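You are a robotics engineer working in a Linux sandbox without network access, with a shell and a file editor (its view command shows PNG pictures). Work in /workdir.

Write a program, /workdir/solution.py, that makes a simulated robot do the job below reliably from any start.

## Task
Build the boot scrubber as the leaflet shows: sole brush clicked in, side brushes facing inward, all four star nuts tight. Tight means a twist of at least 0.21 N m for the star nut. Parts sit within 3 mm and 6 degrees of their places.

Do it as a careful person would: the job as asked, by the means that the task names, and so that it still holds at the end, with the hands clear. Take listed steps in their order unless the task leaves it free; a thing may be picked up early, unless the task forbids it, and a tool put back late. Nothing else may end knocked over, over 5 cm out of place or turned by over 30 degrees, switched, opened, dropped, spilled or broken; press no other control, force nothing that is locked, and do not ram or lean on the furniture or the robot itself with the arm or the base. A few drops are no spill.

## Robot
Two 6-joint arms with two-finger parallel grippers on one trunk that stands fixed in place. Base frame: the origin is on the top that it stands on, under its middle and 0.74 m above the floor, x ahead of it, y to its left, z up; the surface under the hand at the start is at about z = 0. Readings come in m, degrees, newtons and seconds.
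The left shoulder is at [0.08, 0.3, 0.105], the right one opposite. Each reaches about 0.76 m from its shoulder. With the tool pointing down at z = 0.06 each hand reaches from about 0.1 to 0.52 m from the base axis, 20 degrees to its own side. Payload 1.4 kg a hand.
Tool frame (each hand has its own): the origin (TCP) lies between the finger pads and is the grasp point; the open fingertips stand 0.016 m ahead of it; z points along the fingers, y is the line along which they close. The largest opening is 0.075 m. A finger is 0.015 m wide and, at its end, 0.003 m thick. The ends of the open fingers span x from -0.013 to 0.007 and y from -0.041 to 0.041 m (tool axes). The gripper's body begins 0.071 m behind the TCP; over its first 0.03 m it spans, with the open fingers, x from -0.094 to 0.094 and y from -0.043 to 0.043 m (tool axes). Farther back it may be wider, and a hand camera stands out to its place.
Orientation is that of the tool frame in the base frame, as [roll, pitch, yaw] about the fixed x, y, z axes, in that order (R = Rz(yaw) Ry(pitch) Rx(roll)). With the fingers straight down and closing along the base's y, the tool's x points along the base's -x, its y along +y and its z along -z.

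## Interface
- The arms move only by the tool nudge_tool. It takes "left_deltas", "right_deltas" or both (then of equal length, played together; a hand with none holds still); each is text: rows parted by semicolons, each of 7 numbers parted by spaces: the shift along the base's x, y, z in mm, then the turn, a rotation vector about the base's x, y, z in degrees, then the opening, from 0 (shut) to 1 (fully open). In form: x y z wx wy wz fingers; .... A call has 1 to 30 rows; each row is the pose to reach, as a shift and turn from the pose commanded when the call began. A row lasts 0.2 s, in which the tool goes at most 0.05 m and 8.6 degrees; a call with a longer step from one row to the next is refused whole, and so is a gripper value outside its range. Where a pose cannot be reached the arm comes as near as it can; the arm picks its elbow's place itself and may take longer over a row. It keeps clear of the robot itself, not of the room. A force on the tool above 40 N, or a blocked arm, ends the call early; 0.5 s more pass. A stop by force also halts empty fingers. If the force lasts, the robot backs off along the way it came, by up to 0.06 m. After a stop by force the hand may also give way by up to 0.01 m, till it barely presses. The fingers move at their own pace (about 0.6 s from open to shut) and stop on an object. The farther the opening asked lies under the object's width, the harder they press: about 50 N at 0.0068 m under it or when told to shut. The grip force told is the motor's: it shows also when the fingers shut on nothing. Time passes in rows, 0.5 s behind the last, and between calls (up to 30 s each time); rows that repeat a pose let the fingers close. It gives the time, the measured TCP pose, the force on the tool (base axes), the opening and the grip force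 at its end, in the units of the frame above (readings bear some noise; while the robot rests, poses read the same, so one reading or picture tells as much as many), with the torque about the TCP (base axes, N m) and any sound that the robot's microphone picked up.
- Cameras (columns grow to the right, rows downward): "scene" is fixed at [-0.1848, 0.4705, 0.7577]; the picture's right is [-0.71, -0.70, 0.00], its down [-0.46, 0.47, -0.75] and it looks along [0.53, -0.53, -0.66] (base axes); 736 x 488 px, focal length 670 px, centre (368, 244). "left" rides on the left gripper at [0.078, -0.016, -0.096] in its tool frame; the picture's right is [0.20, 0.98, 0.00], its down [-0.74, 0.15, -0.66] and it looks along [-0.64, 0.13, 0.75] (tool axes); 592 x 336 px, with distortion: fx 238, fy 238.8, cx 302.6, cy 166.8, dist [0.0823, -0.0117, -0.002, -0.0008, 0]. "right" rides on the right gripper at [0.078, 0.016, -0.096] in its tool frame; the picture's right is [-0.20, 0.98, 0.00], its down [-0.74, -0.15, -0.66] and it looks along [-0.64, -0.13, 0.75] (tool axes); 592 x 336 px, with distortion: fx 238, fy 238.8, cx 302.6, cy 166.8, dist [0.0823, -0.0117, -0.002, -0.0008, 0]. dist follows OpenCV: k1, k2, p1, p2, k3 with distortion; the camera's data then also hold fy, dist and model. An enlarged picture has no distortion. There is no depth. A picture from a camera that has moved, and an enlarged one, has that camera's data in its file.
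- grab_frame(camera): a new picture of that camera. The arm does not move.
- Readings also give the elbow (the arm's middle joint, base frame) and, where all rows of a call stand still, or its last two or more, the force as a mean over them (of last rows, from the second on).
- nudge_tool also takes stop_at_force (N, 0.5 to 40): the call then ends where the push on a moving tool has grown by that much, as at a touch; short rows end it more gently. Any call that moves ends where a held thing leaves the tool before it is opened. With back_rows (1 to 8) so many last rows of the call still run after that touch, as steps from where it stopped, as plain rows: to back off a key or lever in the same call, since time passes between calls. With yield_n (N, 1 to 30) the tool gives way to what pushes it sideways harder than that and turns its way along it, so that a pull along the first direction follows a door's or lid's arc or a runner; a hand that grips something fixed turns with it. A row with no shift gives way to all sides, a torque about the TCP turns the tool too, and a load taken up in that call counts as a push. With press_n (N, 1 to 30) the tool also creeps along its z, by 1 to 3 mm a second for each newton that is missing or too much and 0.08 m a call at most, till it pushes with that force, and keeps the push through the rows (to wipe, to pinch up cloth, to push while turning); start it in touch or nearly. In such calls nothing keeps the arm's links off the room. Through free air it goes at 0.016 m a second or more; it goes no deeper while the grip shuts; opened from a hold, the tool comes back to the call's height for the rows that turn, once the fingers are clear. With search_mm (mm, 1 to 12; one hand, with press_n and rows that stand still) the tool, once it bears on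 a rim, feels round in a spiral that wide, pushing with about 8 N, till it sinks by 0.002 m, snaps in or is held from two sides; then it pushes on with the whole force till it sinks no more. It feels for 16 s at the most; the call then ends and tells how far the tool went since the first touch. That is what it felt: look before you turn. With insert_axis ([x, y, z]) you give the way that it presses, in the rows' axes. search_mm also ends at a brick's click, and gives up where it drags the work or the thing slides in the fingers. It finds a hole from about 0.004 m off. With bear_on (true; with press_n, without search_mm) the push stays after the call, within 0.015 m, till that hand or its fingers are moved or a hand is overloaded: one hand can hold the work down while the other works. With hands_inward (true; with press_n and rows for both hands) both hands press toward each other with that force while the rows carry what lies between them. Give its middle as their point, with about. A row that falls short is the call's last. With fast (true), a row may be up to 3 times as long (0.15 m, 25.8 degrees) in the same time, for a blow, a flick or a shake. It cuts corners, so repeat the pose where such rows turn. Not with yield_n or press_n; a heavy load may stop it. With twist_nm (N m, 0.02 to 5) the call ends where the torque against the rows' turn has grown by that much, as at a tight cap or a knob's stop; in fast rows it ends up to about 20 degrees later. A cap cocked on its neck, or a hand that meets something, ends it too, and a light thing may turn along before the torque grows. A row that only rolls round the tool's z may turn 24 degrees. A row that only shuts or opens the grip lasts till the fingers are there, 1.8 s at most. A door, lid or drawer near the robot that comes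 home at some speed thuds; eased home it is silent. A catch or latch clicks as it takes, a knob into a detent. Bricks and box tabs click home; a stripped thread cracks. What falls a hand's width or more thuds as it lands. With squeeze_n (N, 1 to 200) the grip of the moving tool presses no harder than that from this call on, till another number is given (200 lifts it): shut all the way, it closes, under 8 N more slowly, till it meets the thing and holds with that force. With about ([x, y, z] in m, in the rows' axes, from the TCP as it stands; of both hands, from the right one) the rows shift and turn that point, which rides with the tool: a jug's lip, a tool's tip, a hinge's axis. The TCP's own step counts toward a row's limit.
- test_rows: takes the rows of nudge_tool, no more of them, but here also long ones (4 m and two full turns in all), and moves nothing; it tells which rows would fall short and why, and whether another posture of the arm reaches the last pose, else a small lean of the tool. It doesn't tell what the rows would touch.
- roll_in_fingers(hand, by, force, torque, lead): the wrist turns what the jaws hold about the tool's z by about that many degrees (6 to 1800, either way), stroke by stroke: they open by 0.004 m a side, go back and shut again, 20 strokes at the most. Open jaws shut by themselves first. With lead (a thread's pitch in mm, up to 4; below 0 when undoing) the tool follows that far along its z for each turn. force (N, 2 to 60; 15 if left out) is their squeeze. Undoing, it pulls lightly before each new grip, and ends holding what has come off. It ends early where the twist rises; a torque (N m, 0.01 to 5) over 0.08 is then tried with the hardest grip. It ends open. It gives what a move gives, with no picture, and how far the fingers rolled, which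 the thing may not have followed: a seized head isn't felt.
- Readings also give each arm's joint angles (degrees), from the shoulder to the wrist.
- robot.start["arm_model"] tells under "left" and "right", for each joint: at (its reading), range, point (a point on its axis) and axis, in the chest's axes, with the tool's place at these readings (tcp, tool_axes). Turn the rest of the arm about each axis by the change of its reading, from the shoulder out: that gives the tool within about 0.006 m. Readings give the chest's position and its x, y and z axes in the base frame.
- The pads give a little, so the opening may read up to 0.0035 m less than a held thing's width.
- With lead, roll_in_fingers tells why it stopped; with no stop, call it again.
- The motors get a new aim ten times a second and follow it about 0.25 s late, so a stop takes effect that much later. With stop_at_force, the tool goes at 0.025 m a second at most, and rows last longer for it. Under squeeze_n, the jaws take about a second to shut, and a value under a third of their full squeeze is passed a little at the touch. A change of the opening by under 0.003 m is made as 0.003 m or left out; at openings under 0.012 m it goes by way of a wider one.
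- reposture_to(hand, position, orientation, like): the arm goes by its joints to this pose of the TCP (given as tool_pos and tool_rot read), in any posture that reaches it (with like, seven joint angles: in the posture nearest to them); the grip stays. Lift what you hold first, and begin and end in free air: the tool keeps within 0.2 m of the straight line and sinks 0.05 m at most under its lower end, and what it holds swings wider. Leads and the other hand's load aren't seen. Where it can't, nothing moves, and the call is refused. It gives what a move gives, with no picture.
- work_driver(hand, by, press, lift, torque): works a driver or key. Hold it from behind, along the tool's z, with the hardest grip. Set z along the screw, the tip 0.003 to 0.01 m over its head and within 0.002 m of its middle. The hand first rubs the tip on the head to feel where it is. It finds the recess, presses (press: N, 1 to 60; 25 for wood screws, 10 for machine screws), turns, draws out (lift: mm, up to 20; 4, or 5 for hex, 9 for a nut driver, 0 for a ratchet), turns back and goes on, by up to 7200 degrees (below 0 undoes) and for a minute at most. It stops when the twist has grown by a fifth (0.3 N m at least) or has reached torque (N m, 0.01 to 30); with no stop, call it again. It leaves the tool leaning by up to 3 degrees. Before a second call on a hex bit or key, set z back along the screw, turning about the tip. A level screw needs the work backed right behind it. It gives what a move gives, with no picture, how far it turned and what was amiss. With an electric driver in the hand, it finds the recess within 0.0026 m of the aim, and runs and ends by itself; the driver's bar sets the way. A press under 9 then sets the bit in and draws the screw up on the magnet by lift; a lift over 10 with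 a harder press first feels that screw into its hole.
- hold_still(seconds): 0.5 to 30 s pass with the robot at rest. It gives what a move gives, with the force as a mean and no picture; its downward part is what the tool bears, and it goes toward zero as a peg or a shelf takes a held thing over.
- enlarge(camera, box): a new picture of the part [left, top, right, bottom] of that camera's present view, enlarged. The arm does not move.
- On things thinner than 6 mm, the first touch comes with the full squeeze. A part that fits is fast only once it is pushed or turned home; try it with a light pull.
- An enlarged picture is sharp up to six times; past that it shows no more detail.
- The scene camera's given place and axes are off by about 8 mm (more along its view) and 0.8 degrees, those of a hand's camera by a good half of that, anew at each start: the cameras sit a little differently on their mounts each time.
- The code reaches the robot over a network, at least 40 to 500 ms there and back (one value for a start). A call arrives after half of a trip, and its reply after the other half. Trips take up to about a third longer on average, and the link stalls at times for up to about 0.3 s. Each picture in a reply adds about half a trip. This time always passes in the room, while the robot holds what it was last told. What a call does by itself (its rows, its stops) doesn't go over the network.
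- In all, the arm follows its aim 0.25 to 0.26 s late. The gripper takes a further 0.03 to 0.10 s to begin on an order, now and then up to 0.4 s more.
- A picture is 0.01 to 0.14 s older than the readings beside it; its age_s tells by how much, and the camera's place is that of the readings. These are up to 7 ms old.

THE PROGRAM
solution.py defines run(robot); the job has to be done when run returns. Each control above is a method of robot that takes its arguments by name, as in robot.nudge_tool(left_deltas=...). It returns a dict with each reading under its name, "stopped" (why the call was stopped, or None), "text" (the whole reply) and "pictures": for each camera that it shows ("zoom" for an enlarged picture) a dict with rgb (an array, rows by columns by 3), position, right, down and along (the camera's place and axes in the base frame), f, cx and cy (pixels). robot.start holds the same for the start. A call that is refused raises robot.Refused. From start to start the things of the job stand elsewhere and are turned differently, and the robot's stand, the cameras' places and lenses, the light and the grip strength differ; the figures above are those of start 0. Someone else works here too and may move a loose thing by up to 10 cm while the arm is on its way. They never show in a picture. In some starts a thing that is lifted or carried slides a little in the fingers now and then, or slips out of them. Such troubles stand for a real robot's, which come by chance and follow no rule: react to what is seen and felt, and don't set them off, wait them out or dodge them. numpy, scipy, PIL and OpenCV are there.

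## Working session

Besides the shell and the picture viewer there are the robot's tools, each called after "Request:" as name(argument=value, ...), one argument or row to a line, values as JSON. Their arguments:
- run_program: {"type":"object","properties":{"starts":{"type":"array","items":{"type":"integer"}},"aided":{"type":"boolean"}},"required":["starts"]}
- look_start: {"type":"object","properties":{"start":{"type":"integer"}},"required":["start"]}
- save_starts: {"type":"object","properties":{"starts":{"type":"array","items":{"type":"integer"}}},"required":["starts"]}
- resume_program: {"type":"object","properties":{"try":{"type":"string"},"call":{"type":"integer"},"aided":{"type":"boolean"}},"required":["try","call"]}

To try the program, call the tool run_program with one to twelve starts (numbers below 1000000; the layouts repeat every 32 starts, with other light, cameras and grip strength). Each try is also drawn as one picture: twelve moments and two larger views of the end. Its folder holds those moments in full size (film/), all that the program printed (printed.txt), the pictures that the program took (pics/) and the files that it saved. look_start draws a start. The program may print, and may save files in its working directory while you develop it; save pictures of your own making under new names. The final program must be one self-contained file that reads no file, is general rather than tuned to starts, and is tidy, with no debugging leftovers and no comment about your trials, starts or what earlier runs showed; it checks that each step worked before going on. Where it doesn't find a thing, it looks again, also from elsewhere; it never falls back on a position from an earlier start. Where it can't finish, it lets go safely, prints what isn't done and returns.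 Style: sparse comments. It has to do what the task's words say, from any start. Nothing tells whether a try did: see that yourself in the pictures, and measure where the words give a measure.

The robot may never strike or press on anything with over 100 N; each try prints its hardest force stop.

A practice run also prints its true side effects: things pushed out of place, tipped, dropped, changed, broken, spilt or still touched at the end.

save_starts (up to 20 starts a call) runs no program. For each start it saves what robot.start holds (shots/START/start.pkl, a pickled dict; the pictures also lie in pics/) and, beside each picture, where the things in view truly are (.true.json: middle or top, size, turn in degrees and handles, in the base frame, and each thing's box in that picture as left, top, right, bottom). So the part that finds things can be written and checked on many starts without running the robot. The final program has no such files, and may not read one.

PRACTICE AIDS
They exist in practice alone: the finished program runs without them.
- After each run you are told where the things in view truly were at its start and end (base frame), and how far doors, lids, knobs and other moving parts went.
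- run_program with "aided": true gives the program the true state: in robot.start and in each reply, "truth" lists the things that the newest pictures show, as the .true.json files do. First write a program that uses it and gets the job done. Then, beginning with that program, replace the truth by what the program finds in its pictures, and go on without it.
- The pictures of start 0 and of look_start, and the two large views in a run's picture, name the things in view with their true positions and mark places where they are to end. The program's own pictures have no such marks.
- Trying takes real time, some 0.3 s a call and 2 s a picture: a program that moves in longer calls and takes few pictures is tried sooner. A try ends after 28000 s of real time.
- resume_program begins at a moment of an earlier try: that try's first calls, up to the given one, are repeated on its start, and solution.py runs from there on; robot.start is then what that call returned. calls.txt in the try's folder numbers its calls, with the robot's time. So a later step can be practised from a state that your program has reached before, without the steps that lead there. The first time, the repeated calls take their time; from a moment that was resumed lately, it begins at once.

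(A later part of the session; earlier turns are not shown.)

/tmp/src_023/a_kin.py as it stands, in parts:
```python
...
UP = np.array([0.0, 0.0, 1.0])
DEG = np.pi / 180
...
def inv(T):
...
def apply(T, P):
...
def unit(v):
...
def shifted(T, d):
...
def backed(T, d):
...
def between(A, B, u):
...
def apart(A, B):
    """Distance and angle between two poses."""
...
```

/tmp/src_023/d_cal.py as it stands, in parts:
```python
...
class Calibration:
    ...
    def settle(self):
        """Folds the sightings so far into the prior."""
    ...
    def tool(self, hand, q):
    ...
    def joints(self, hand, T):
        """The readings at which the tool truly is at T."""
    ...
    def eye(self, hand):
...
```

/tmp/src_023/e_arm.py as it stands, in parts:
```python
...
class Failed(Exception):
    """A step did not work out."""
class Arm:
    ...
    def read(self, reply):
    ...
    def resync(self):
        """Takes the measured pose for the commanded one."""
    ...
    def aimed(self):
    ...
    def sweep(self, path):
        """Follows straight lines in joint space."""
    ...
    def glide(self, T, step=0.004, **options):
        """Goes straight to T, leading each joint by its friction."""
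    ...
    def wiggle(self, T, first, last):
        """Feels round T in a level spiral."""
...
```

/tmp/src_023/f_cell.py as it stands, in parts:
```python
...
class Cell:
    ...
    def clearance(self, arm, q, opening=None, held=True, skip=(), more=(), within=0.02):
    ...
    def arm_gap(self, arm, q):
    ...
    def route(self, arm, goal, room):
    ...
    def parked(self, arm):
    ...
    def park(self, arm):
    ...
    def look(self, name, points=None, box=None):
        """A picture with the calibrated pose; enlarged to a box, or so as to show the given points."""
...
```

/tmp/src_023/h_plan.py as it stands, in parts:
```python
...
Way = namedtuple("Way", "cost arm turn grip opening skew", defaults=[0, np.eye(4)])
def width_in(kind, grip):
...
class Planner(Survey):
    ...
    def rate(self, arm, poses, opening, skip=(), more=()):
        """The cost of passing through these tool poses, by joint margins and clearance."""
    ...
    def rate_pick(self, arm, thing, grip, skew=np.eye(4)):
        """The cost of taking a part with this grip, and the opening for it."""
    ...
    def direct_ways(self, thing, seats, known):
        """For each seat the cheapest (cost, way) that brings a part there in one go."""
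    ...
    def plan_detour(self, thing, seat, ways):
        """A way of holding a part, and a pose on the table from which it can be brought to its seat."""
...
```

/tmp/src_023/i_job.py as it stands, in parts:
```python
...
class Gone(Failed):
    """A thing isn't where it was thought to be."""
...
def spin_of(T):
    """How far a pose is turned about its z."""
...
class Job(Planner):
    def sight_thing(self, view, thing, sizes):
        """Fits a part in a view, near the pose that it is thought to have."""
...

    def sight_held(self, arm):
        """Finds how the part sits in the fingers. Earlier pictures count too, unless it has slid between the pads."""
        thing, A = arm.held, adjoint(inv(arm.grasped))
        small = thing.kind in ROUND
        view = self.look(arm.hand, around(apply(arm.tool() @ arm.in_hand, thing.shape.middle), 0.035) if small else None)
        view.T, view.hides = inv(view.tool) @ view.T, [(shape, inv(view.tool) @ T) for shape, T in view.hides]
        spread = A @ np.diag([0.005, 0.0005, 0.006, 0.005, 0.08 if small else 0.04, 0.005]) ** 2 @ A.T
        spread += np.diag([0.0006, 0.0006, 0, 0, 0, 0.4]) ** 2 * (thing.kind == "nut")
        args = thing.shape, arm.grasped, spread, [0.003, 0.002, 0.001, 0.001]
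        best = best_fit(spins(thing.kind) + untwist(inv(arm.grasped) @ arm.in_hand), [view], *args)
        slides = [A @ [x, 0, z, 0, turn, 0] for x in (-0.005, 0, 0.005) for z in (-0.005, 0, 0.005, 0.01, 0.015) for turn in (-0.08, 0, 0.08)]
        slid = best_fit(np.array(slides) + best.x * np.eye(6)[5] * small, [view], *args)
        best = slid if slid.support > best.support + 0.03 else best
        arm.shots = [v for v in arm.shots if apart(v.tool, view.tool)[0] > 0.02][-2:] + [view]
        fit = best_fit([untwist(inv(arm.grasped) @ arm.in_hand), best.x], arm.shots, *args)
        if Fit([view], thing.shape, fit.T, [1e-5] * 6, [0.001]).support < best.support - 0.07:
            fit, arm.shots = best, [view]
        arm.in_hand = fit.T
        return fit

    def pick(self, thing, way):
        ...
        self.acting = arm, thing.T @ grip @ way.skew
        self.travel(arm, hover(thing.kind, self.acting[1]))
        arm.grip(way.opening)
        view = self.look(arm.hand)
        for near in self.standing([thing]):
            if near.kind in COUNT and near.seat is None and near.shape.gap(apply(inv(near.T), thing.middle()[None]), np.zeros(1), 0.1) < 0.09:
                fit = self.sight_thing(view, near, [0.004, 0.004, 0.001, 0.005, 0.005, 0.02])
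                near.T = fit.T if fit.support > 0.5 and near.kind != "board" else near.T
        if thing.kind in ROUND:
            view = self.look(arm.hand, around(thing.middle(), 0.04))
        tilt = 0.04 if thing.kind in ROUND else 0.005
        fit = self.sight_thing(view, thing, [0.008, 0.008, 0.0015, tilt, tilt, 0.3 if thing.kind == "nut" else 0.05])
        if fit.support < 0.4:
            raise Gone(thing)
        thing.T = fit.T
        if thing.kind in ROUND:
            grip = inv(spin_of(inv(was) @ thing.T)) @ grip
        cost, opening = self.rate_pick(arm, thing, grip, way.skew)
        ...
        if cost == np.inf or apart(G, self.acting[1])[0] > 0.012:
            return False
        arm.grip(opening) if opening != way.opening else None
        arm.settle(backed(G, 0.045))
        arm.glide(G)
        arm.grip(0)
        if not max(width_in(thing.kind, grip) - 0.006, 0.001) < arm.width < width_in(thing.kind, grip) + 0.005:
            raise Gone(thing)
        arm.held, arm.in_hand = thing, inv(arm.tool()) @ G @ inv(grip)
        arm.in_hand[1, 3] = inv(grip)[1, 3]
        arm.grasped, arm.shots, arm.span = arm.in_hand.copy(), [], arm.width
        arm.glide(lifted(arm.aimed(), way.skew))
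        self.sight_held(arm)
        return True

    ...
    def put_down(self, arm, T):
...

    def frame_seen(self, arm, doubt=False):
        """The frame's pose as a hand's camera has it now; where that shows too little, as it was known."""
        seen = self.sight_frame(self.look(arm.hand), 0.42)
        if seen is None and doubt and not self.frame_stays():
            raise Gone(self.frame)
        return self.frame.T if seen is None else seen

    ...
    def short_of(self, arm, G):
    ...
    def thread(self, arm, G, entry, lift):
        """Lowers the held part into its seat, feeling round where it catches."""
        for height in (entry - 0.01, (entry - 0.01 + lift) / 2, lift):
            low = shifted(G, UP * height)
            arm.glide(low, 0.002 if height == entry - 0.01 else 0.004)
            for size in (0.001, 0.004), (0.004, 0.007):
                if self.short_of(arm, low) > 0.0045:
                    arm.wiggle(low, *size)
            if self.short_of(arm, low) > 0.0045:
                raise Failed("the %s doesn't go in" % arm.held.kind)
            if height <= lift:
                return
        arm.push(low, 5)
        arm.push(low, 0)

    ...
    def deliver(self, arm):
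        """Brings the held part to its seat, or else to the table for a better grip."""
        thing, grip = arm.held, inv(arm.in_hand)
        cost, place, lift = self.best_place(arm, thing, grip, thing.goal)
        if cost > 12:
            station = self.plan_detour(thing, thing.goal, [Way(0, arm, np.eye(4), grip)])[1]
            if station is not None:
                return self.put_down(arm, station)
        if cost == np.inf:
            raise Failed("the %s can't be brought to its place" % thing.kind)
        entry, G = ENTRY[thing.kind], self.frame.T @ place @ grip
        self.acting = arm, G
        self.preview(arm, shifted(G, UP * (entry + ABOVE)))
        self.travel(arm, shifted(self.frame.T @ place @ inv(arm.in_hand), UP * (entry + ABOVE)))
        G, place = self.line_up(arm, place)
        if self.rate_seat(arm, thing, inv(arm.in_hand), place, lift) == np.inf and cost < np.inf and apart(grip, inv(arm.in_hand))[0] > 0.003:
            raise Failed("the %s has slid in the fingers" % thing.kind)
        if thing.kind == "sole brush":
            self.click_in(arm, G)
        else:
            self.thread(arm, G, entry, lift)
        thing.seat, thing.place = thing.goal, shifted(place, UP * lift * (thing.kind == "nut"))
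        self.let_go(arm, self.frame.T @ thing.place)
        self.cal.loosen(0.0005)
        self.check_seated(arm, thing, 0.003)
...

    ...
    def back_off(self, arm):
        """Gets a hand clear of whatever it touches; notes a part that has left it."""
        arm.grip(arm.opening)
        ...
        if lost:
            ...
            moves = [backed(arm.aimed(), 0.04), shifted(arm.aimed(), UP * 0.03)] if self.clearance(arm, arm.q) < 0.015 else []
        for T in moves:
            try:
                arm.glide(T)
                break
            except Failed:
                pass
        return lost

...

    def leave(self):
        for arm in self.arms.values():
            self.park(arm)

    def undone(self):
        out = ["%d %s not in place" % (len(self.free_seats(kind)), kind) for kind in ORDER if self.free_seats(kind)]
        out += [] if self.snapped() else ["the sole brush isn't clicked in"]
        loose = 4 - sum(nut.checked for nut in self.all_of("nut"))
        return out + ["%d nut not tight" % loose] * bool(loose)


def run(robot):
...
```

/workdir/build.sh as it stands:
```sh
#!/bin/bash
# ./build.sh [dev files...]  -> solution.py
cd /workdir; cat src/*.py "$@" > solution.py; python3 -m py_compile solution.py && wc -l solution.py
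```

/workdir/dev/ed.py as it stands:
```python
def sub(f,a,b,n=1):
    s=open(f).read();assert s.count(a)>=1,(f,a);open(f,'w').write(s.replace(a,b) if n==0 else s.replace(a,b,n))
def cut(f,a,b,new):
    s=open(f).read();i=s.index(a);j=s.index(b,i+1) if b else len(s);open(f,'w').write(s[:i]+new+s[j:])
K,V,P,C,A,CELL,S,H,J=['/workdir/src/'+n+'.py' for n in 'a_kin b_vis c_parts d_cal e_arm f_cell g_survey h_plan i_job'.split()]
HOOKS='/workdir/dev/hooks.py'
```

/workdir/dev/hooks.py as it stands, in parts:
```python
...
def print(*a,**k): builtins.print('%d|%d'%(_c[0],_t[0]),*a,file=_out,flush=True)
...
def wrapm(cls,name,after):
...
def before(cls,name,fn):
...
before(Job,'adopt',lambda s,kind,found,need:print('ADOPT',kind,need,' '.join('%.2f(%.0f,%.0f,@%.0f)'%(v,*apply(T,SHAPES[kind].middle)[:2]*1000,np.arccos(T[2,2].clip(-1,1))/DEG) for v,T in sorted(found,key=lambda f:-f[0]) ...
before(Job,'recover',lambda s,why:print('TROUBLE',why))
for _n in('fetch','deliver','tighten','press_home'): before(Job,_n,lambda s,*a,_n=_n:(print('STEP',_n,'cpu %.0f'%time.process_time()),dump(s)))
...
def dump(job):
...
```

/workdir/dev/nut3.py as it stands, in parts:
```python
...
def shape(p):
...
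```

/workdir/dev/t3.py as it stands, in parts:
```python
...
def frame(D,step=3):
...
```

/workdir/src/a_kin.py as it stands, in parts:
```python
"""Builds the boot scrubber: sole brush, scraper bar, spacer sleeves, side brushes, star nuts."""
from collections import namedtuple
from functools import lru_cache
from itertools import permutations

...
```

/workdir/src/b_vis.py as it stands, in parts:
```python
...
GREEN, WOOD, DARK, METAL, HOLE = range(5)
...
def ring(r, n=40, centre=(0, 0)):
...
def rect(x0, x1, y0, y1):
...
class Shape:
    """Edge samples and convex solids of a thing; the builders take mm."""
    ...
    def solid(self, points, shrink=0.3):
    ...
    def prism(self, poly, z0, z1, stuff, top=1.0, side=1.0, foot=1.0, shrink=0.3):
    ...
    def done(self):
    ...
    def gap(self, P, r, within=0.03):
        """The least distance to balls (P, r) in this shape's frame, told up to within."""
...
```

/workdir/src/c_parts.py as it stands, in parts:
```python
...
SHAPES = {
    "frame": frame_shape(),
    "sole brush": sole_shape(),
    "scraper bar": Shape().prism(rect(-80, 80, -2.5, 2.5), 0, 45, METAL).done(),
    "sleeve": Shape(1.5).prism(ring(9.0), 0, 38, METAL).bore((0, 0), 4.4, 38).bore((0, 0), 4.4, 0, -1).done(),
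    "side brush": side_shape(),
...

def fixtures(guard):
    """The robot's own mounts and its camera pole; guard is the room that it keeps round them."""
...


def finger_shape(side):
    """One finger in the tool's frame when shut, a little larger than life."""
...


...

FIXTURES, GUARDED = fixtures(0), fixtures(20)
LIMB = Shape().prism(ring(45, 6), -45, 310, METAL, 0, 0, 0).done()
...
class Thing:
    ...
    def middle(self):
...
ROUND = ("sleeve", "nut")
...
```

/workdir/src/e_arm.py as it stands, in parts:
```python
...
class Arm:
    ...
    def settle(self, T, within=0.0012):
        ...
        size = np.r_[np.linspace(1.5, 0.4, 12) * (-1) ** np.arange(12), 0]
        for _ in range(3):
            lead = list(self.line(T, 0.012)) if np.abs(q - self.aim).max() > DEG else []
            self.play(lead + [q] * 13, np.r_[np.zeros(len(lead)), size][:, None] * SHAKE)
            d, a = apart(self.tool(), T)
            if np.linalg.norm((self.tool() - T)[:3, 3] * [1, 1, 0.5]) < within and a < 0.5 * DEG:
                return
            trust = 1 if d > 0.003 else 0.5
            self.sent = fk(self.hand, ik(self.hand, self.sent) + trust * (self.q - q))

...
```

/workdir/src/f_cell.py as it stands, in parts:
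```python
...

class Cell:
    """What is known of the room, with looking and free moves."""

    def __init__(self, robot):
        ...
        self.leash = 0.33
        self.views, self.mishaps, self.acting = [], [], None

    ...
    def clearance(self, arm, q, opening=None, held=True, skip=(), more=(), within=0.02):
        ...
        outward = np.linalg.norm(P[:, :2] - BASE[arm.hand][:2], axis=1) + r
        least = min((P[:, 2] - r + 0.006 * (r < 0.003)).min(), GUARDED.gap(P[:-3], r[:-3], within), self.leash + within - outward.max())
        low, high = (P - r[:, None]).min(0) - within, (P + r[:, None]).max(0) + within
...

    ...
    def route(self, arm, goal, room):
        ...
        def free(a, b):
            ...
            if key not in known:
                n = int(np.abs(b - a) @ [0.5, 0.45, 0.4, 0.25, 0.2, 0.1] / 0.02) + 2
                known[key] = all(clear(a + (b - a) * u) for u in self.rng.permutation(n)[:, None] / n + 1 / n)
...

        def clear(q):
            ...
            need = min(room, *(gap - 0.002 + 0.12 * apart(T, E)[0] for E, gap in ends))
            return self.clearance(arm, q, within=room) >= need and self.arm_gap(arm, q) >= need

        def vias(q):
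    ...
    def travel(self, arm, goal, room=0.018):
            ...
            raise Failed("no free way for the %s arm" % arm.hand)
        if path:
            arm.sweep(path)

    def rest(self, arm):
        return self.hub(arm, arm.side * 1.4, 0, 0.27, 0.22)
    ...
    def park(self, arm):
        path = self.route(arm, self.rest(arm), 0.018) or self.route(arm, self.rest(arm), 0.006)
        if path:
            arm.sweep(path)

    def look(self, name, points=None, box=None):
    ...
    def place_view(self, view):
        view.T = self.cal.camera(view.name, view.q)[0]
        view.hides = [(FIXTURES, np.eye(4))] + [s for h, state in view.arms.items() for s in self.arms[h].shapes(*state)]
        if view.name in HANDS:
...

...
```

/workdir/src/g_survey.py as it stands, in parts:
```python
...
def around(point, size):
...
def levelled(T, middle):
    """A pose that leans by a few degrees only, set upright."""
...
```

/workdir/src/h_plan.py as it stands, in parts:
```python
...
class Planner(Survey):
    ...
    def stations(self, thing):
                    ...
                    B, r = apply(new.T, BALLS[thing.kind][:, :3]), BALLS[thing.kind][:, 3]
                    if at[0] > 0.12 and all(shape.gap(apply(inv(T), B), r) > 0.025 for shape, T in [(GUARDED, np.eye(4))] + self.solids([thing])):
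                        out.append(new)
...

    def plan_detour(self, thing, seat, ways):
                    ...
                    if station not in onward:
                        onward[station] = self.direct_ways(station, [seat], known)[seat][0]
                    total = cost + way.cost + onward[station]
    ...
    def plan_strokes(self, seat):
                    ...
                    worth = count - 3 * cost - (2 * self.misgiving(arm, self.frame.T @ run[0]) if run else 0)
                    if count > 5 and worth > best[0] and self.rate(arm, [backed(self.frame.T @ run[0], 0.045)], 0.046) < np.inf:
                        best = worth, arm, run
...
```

```bash
cd /workdir && python3 - <<'EOF'
exec(open('/workdir/dev/ed.py').read())
sub(K,'from collections import namedtuple\n','from collections import namedtuple\nfrom contextlib import suppress\n')
cut(P,'def fixtures(guard):','def finger_shape','''def fixtures(guard=0, side=0):
    """The robot's own mounts and its camera pole, with the room that it keeps round them and round a parked arm."""
    s = Shape().prism(ring(48 + guard / 3, 12), 0, 35 + guard / 3, METAL, 0, 0, 0)
    s.solid([[x + dx, y, z] for x, y in ring(30 + guard * 0.7, 8) for dx, z in ((0, 30), (-160, 543))])
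    for y in (-300, 300):
        s.prism(ring(50 + guard, 12, (60, y)), 0, 150 + guard, METAL, 0, 0, 0)
        s.prism(rect(20, 100, y - 100, y + 100), 0, 8, METAL, 0, 0, 0)
    if side:
        s.solid([[x + 60, y + side * at, z] for x, y in ring(94, 12) for at, z in ((322, 90), (262, 440))])
    return s.done()


''')
sub(P,'FIXTURES, GUARDED = fixtures(0), fixtures(20)','FIXTURES = fixtures()\nGUARDED = {"left": fixtures(20, -1), "right": fixtures(20, 1)}')
sub(CELL,'GUARDED.gap(P[:-3]','GUARDED[arm.hand].gap(P[:-3]')
sub(H,'[(GUARDED, np.eye(4))]','[(FIXTURES, np.eye(4))]')
sub(H,'> 0.025 for shape, T in','> 0.03 for shape, T in')
sub(CELL,'self.views, self.mishaps, self.acting = [], [], None','self.views, self.mishaps, self.stops, self.acting = [], [], [], None')
sub(CELL,'''n = int(np.abs(b - a) @ [0.5, 0.45, 0.4, 0.25, 0.2, 0.1] / 0.02) + 2''','''n = int(np.abs(b - a) @ LEVERS / 0.02) + 2''')
sub(CELL,'''            return self.clearance(arm, q, within=room) >= need and self.arm_gap(arm, q) >= need
''','''            if any(np.abs(q - stop) @ LEVERS < 2.5 * need for who, stop in self.stops if who is arm):
                return False
            return self.clearance(arm, q, within=room) >= need and self.arm_gap(arm, q) >= need
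''')
sub(CELL,'''class Cell:''','''LEVERS = np.array([0.5, 0.45, 0.4, 0.25, 0.2, 0.1])


class Cell:''')
sub(CELL,'''        if path:
            arm.sweep(path)

    def rest(self''','''        self.take(arm, path)

    def take(self, arm, path):
        """Follows a route; a place where that ends early is kept clear of from then on."""
        try:
            if path:
                arm.sweep(path)
        except Failed:
            self.stops.append((arm, arm.q))
            self.get_clear(arm)
            raise

    def get_clear(self, arm, first=()):
        """Moves a hand a few centimetres: to one of the first poses, or else where it has most room."""
        def room(T):
            qs = [self.cal.joints(arm.hand, between(arm.aimed(), T, u)) for u in (0.3, 0.6, 1)]
            if min(map(margin, qs)) < 0:
                return -np.inf
            return sum(min(self.clearance(arm, q, within=0.06), self.arm_gap(arm, q)) for q in qs)

        others = [shifted(arm.aimed(), 0.04 * unit([*xy, z])) for xy in ring(1, 8) for z in (0, 1)] + [shifted(arm.aimed(), UP * 0.04)]
        for T in [*first, *sorted(others, key=room)[:-6:-1]]:
            with suppress(Failed):
                return arm.glide(T, 0.008)

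    def rest(self''')
sub(CELL,'''        path = self.route(arm, self.rest(arm), 0.018) or self.route(arm, self.rest(arm), 0.006)
        if path:
            arm.sweep(path)
''','''        for _ in range(3):
            path = self.route(arm, self.rest(arm), 0.018) or self.route(arm, self.rest(arm), 0.006)
            if path is None and not self.parked(arm):
                self.get_clear(arm)
                continue
            with suppress(Failed):
                return self.take(arm, path)
''')
sub(J,'''        for T in moves:
            try:
                arm.glide(T)
                break
            except Failed:
                pass
        return lost''','''        if moves:
            self.get_clear(arm, moves)
        return lost''')
# last look
cut(J,'''        if thing.kind in ROUND:
            view = self.look(arm.hand, around(thing.middle(), 0.04))''','''        arm.held, arm.in_hand = thing,''','''        for rough in (0.008, 0.003):
            if thing.kind in ROUND or rough < 0.008:
                view = self.look(arm.hand, around(thing.middle(), 0.04) if thing.kind in ROUND else None)
            self.sight_loose(view, thing, rough)
            grip = inv(spin_of(inv(was) @ thing.T)) @ way.turn @ way.grip if thing.kind in ROUND else grip
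            cost, opening = self.rate_pick(arm, thing, grip, way.skew)
            G = thing.T @ grip @ way.skew
            if cost == np.inf or apart(G, self.acting[1])[0] > 0.012:
                return False
            if rough == 0.008 or apart(backed(G, 0.045), arm.aimed())[0] > 0.0025:
                if opening != arm.opening:
                    arm.grip(opening)
                arm.settle(backed(G, 0.045))
        arm.glide(G)
        if apart(arm.tool(), G)[0] > 0.01:
            raise Gone(thing)
        arm.grip(0)
        if not max(width_in(thing.kind, grip) - 0.006, 0.001) < arm.width < width_in(thing.kind, grip) + 0.005:
            raise Gone(thing)
''')
sub(J,'''    def sight_held(self, arm):''','''    def sight_loose(self, view, thing, spread):
        """Corrects a loose part's pose from a view."""
        tilt = 0.005 if thing.kind not in ROUND else 0.04 if abs(thing.T[2, 2]) > 0.999 else 0.08
        fit = self.sight_thing(view, thing, [spread, spread, 0.0015, tilt, tilt, 0.3 if thing.kind == "nut" else 0.05])
        if fit.support < 0.4:
            raise Gone(thing)
        thing.T = levelled(fit.T, thing.shape.middle)

    def sight_held(self, arm):''')
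sub(H,'self.rate(arm, [backed(self.frame.T @ run[0], 0.045)], 0.046)','self.rate(arm, [backed(shifted(self.frame.T @ run[0], UP * 0.008), 0.045)], 0.046)')
cut(J,'    def leave(self):','    def undone','''    def leave(self):
        """Puts down whatever is held and draws the hands back."""
        for arm in self.arms.values():
            with suppress(Failed):
                self.back_off(arm)
                if arm.held:
                    self.set_aside(arm)
            self.park(arm)

''')
sub(J,'''    def frame_seen(self''','''    def set_aside(self, arm, seat=None):
        """Puts the held part on the table; with a seat, so that it can be brought there afterwards."""
        station = self.plan_detour(arm.held, seat, [Way(0, arm, np.eye(4), inv(arm.in_hand))])[1]
        if station is not None:
            self.put_down(arm, station)
        return station is not None

    def frame_seen(self''')
sub(J,'''        if cost > 12:
            station = self.plan_detour(thing, thing.goal, [Way(0, arm, np.eye(4), grip)])[1]
            if station is not None:
                return self.put_down(arm, station)
        if cost == np.inf:
''','''        if cost > 12 and self.set_aside(arm, thing.goal) or cost == np.inf and self.set_aside(arm):
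            return
        if cost == np.inf:
''')
sub(H,'onward[station] = self.direct_ways(station, [seat], known)[seat][0]','onward[station] = 0 if seat is None else self.direct_ways(station, [seat], known)[seat][0]')
sub(J,'''            for size in (0.001, 0.004), (0.004, 0.007):
                if self.short_of(arm, low) > 0.0045:
                    arm.wiggle(low, *size)
            if self.short_of(arm, low) > 0.0045:
                raise Failed("the %s doesn't go in" % arm.held.kind)''','''            for size in (0.001, 0.004), (0.004, 0.008):
                if self.short_of(arm, low) > 0.0045:
                    arm.wiggle(low, *size)
            if self.short_of(arm, G) < entry - 0.02 and arm.held.kind == "sleeve" and self.short_of(arm, low) > 0.0045:
                return arm.resync()
            if self.short_of(arm, low) > 0.0045:
                raise Failed("the %s doesn't go in" % arm.held.kind)''')
sub(HOOKS,"before(Job,'recover',lambda s,why:print('TROUBLE',why))","""_why=[]
class Enough(Exception): pass
def _tr(s,why):
    print('TROUBLE',why);_why.append(str(why))
    if _why.count(str(why))>4 or len(_why)>12: dump(s);raise Enough
before(Job,'recover',_tr)
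before(Job,'get_clear',lambda s,arm,*a:print('  get_clear',arm.hand,len(a)))
wrapm(Job,'examine',lambda s,r,dt,k,T:print('EXAMINE',k,'%.2f'%r[0],apply(r[1],SHAPES[k].middle)*1000,'tilt %.0f'%(np.arccos(r[1][2,2].clip(-1,1))/DEG),'cpu %.1f'%dt))""")
EOF
sed -n '/def pick/,/def fetch/p' src/i_job.py; cat dev/offline.py
```

```text
    def pick(self, thing, way):
        """Takes a part up; gives False if it lies so differently that the way has to be planned again."""
        arm, grip, was = way.arm, way.turn @ way.grip, thing.T
        self.park(self.other(arm))
        self.acting = arm, thing.T @ grip @ way.skew
        self.travel(arm, hover(thing.kind, self.acting[1]))
        arm.grip(way.opening)
        view = self.look(arm.hand)
        for near in self.standing([thing]):
            if near.kind in COUNT and near.seat is None and near.shape.gap(apply(inv(near.T), thing.middle()[None]), np.zeros(1), 0.1) < 0.09:
                fit = self.sight_thing(view, near, [0.004, 0.004, 0.001, 0.005, 0.005, 0.02])
                near.T = fit.T if fit.support > 0.5 and near.kind != "board" else near.T
        for rough in (0.008, 0.003):
            if thing.kind in ROUND or rough < 0.008:
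                view = self.look(arm.hand, around(thing.middle(), 0.04) if thing.kind in ROUND else None)
            self.sight_loose(view, thing, rough)
            grip = inv(spin_of(inv(was) @ thing.T)) @ way.turn @ way.grip if thing.kind in ROUND else grip
            cost, opening = self.rate_pick(arm, thing, grip, way.skew)
            G = thing.T @ grip @ way.skew
            if cost == np.inf or apart(G, self.acting[1])[0] > 0.012:
                return False
            if rough == 0.008 or apart(backed(G, 0.045), arm.aimed())[0] > 0.0025:
                if opening != arm.opening:
                    arm.grip(opening)
                arm.settle(backed(G, 0.045))
        arm.glide(G)
        if apart(arm.tool(), G)[0] > 0.01:
            raise Gone(thing)
        arm.grip(0)
        if not max(width_in(thing.kind, grip) - 0.006, 0.001) < arm.width < width_in(thing.kind, grip) + 0.005:
            raise Gone(thing)
        arm.held, arm.in_hand = thing, inv(arm.tool()) @ G @ inv(grip)
        arm.in_hand[1, 3] = inv(grip)[1, 3]
        arm.grasped, arm.shots, arm.span = arm.in_hand.copy(), [], arm.width
        arm.glide(lifted(arm.aimed(), way.skew))
        self.sight_held(arm)
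        return True

    def fetch(self, kind):
exec(open('/workdir/dev/lib.py').read())
def true_job(n):
    class R: start=start_of(n);Refused=KeyError
    job=Job(R);job.leash=1;job.n=n
    for t in truth_of(n):
        k=NAMES.get(t['name'],t['name']);T=pose(rz(t['yaw']*DEG),[*t['centre'][:2],t['foot_top_z'][0]])
        if t['tilt']>5: T=resting(k,rz(t['yaw']*DEG)@ry(t['tilt']*DEG),T[:3,3])
        if k=='frame': job.cal.loosen(0,T);job.place_frame()
        elif k=='leaflet': job.things+=[Thing(k,T@mm(0,-96.5,0)),Thing('wall',T@mm(0,100,0))]
        elif k in SHAPES: job.things.append(Thing(k,T))
    for arm in job.arms.values(): arm.aim=arm.q=job.rest(arm)
    return job
def lean(G): return np.arccos(-G[2,2].clip(-1,1))/DEG*(1 if G[2,0]<0 else -1)
if __name__=='__main__' and sys.argv[0].endswith('offline.py'):
  for n in map(int,sys.argv[1:]):
    job=true_job(n);s='';t0=time.process_time()
    for kind in ORDER:
        s+=' |'+kind[:2]
        while job.loose(kind):
            thing,seat,way=job.next_move(kind);odd='~'*int(thing.T[2,2]<.95)
            if way is None:
                ways=job.ways_to_pick(thing);t=time.process_time();way,st=job.plan_detour(thing,seat,ways)
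                if way is None: s+=' %sNONE(%d ways,%.2f,%.2f)'%(odd,len(ways),*thing.middle()[:2]);thing.seat=seat;thing.place=SEATS[kind][seat];job.place_frame();continue
                s+=' %sDET%s%.0fs>'%(odd,way.arm.hand[0],time.process_time()-t);thing.T=st;c,way=job.direct_ways(thing,[seat],{})[seat]
                if way is None: s+='LOST';thing.seat=seat;thing.place=SEATS[kind][seat];job.place_frame();continue
            c,place,lift=job.best_place(way.arm,thing,way.grip,seat)
            s+=' %s%s%.0f'%(odd,way.arm.hand[0],c+way.cost)+('(sk%.0f)'%(np.linalg.norm(rotvec(way.skew[:3,:3]))/DEG))*(not np.allclose(way.skew,np.eye(4)));thing.seat=seat;thing.place=place;job.place_frame()
    s+=' | '+' '.join('%s%d'%(a.hand[0],len(r)*7.5) if a else 'NONE' for a,r in (job.plan_strokes(k) for k in range(4)))
    print(n,'%.0fs'%(time.process_time()-t0),s,flush=True)
```

```bash
cd /workdir && (python3 dev/offline.py $(seq 0 2 31) > /tmp/e1 2>&1 & python3 dev/offline.py $(seq 1 2 31) > /tmp/e2 2>&1; wait); cat /tmp/e1 /tmp/e2 | sort -n | cut -c1-230
```

```text
0 23s  |so l2 |sc l2 |sl l2 l2 r2 r2 |si l2 r4 |nu r2 r3 r3 ~r7(sk0) | r225 r217 l187 l225
1 16s  |so l2 |sc l3 |sl l2 r2 l2 r2 |si l2 r2 |nu r2 l2 r3 r3 | l150 r150 l225 r225
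2 16s  |so l3 |sc l2 |sl r2 l2 r2 r2 |si l2 l2 |nu r2 r2 l3 r3 | l225 l142 l172 l225
3 17s  |so l2 |sc l3 |sl r2 r2 r2 l2 |si r2 NONE(3 ways,0.21,0.37) |nu l2 l3 l3 r3 | l187 r150 l225 r225
4 17s  |so NONE(0 ways,0.81,0.20) |sc l5(sk7) |sl r2 r2 l2 l2 |si l2 l3 |nu l2 l3 r3 r4 | l187 l142 l225 l165
5 13s  |so l3 |sc l2 |sl r2 l2 l2 |si l2 l2 |nu r2 r2 r3 | l187 l225 l225 l150
6 13s  |so l3 |sc l2 |sl l2 l2 l2 r2 |si l2 r2 |nu r2 r2 r3 r3 | r165 r225 l225 l225
7 19s  |so l2 |sc l2 |sl r2 l2 l2 r2 |si r2 l2 |nu l2 r3 r8(sk8) ~NONE(6 ways,0.46,-0.13) | r225 r195 l195 l225
8 16s  |so l2 |sc NONE(7 ways,0.47,0.19) |sl r2 r2 l2 r2 |si r3 r7 |nu r2 r2 r3 r3 | r225 l225 r150 l150
9 17s  |so l3 |sc l2 |sl l2 l2 l2 |si l2 r2 |nu r2 l2 l2 l3 | l195 l225 l225 l150
10 17s  |so l3 |sc l2 |sl l2 l2 r2 l2 |si l2 r4 |nu r2 l2 r3 r3 | l225 l165 r225 r142
11 27s  |so r2 |sc l2 |sl r2 l2 r2 r4 |si r2 l2 |nu r2 r2 r4 ~r8(sk0) | r180 r225 r225 r112
12 16s  |so r2 |sc l2 |sl l2 r2 r2 l2 |si l3 NONE(4 ways,0.18,-0.35) |nu r2 r3 r3 r3 | r225 r172 r157 r225
13 18s  |so l2 |sc l3 |sl l2 r2 l2 r2 |si r2 NONE(3 ways,0.17,0.45) |nu r2 r2 r3 l3 | l165 r150 l225 l225
14 15s  |so l2 |sc l2 |sl l2 l2 r2 l2 |si l2 r2 |nu r2 r2 l2 r3 | r165 r225 l225 l187
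15 16s  |so l2 |sc l5(sk7) |sl l2 l2 r2 l2 |si l2 r3 |nu r2 r3 r4 ~r10 | l150 r142 l225 r225
16 20s  |so NONE(16 ways,0.23,0.34) |sc NONE(15 ways,0.51,0.17) |sl r2 r2 l2 r2 |si l2 r2 |nu r2 r2 r2 r3 | r202 r225 r165 l157
17 12s  |so l2 |sc l2 |sl l2 r2 l2 l2 |si l2 r3 |nu r2 l3 r3 | r225 r225 l225 l180
18 20s  |so l2 |sc l2 |sl l2 l2 r2 l2 |si l2 r3 |nu r2 l2 r2 r3 | l225 l225 r225 r225
19 27s  |so l2 |sc l2 |sl r2 r2 r2 ~r5 |si l2 NONE(16 ways,0.17,-0.26) |nu r2 r2 r3 r3 | l225 r225 l225 r225
20 12s  |so l2 |sc l1 |sl l2 r2 l2 l2 |si l2 r3 |nu r2 r2 r3 | l225 l165 r225 r157
21 17s  |so l2 |sc l2 |sl l2 r2 r2 r2 |si l2 r3 |nu r2 l2 r2 r3 | l225 l187 l150 l225
22 18s  |so l2 |sc l9(sk18) |sl r2 l2 r2 l2 |si l2 l2 |nu l2 l2 r2 l3 | l195 l150 l225 l165
23 12s  |so l2 |sc l2 |sl l2 l2 l2 |si l2 |nu r2 r2 r3 r7 | l225 l157 l195 l225
24 13s  |so l2 |sc l2 |sl l2 l2 l2 r2 |si l2 NONE(7 ways,0.32,-0.26) |nu r2 r2 r3 r3 | l225 l150 r225 r165
25 14s  |so l3 |sc l1 |sl l2 r2 l2 r2 |si l2 r4 |nu r2 r2 l3 r3 | l225 l150 l225 r225
26 16s  |so l2 |sc l1 |sl r2 l2 l2 r2 |si l2 l2 |nu l2 r2 l3 r3 | l225 l157 l150 l225
27 20s  |so l2 |sc l5(sk7) |sl l2 r2 r2 r2 |si NONE(3 ways,0.24,0.30) NONE(17 ways,0.23,-0.35) |nu r2 r2 r2 l3 | r180 r225 l225 r165
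28 26s  |so l2 |sc l2 |sl l2 l2 r2 r2 |si l2 l2 |nu r2 l2 r3 r6(sk2) | l225 l225 l135 l165
29 18s  |so l2 |sc l7(sk13) |sl l2 l2 l2 l2 |si l2 l2 |nu l2 l2 l3 l3 | l225 l180 l225 l187
30 15s  |so r2 |sc l2 |sl l2 r2 l2 ~NONE(13 ways,0.56,-0.43) |si r2 l2 |nu r2 r2 l2 r3 | l180 l150 r225 r187
31 18s  |so l2 |sc l2 |sl l2 r2 l2 ~l8 |si l2 r3 |nu r2 r3 r3 r4 | l225 l157 r225 r187
```

```bash
cd /workdir && sed -i 's/shape.gap(apply(inv(T), B), r) > 0.03 for/shape.gap(apply(inv(T), B), r) > 0.028 for/' src/h_plan.py && (python3 dev/offline.py 3 7 8 12 13 > /tmp/e1 2>&1 & python3 dev/offline.py 16 19 24 27 30 > /tmp/e2 2>&1; wait); cat /tmp/e1 /tmp/e2 | sort -n | cut -c1-230
```

```text
3 17s  |so l2 |sc l3 |sl r2 r2 r2 l2 |si r2 DETl1s> l2 |nu l2 l3 l3 r3 | l187 r150 l225 r225
7 24s  |so l2 |sc l2 |sl r2 l2 l2 r2 |si r2 l2 |nu l2 r3 r8(sk8) ~DETr5s> ~l3 | r225 r195 l195 l225
8 16s  |so l2 |sc DETl1s> r1 |sl r2 r2 l2 r2 |si r3 r7 |nu r2 r2 r3 r3 | r225 l225 r150 l150
12 16s  |so r2 |sc l2 |sl l2 r2 r2 l2 |si l3 DETr1s> r2 |nu r2 r3 r3 r3 | r225 r172 r157 r225
13 18s  |so l2 |sc l3 |sl l2 r2 l2 r2 |si r2 DETl1s> r2 |nu r2 r2 r3 l3 | l165 r150 l225 l225
16 21s  |so DETl1s> l2 |sc DETl1s> r1 |sl r2 r2 l2 r2 |si l2 r2 |nu r2 r2 r2 r3 | r202 r225 r165 l157
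19 28s  |so l2 |sc l2 |sl r2 r2 r2 ~r5 |si l2 DETr1s> r2 |nu r2 r2 r3 r3 | l225 r225 l225 r225
24 14s  |so l2 |sc l2 |sl l2 l2 l2 r2 |si l2 DETr1s> l2 |nu r2 r2 r3 r3 | l225 l150 r225 r165
27 23s  |so l2 |sc l5(sk7) |sl l2 r2 r2 r2 |si DETl1s> r2 DETr2s> r2 |nu r2 r2 r2 l3 | r180 r225 l225 r165
30 34s  |so r2 |sc l2 |sl l2 r2 l2 ~DETr16s> ~r4 |si r2 l2 |nu r2 r2 l2 r3 | l180 l150 r225 r187
```

```bash
cd /workdir && grep -h CPU runs/023_*/out.txt; free -m | head -2; ./build.sh dev/hooks.py
```

```text
773|1877 CPU 103 s, 310 MB
1716|3380 CPU 430 s, 307 MB
1615|2875 CPU 547 s, 320 MB
376|773 CPU 91 s, 311 MB
773|1938 CPU 108 s, 313 MB
728|1908 CPU 139 s, 309 MB
846|2147 CPU 125 s, 313 MB
1793|3709 CPU 390 s, 314 MB
               total        used        free      shared  buff/cache   available
Mem:            3984         341        3406          13         480        3643
2404 solution.py
```

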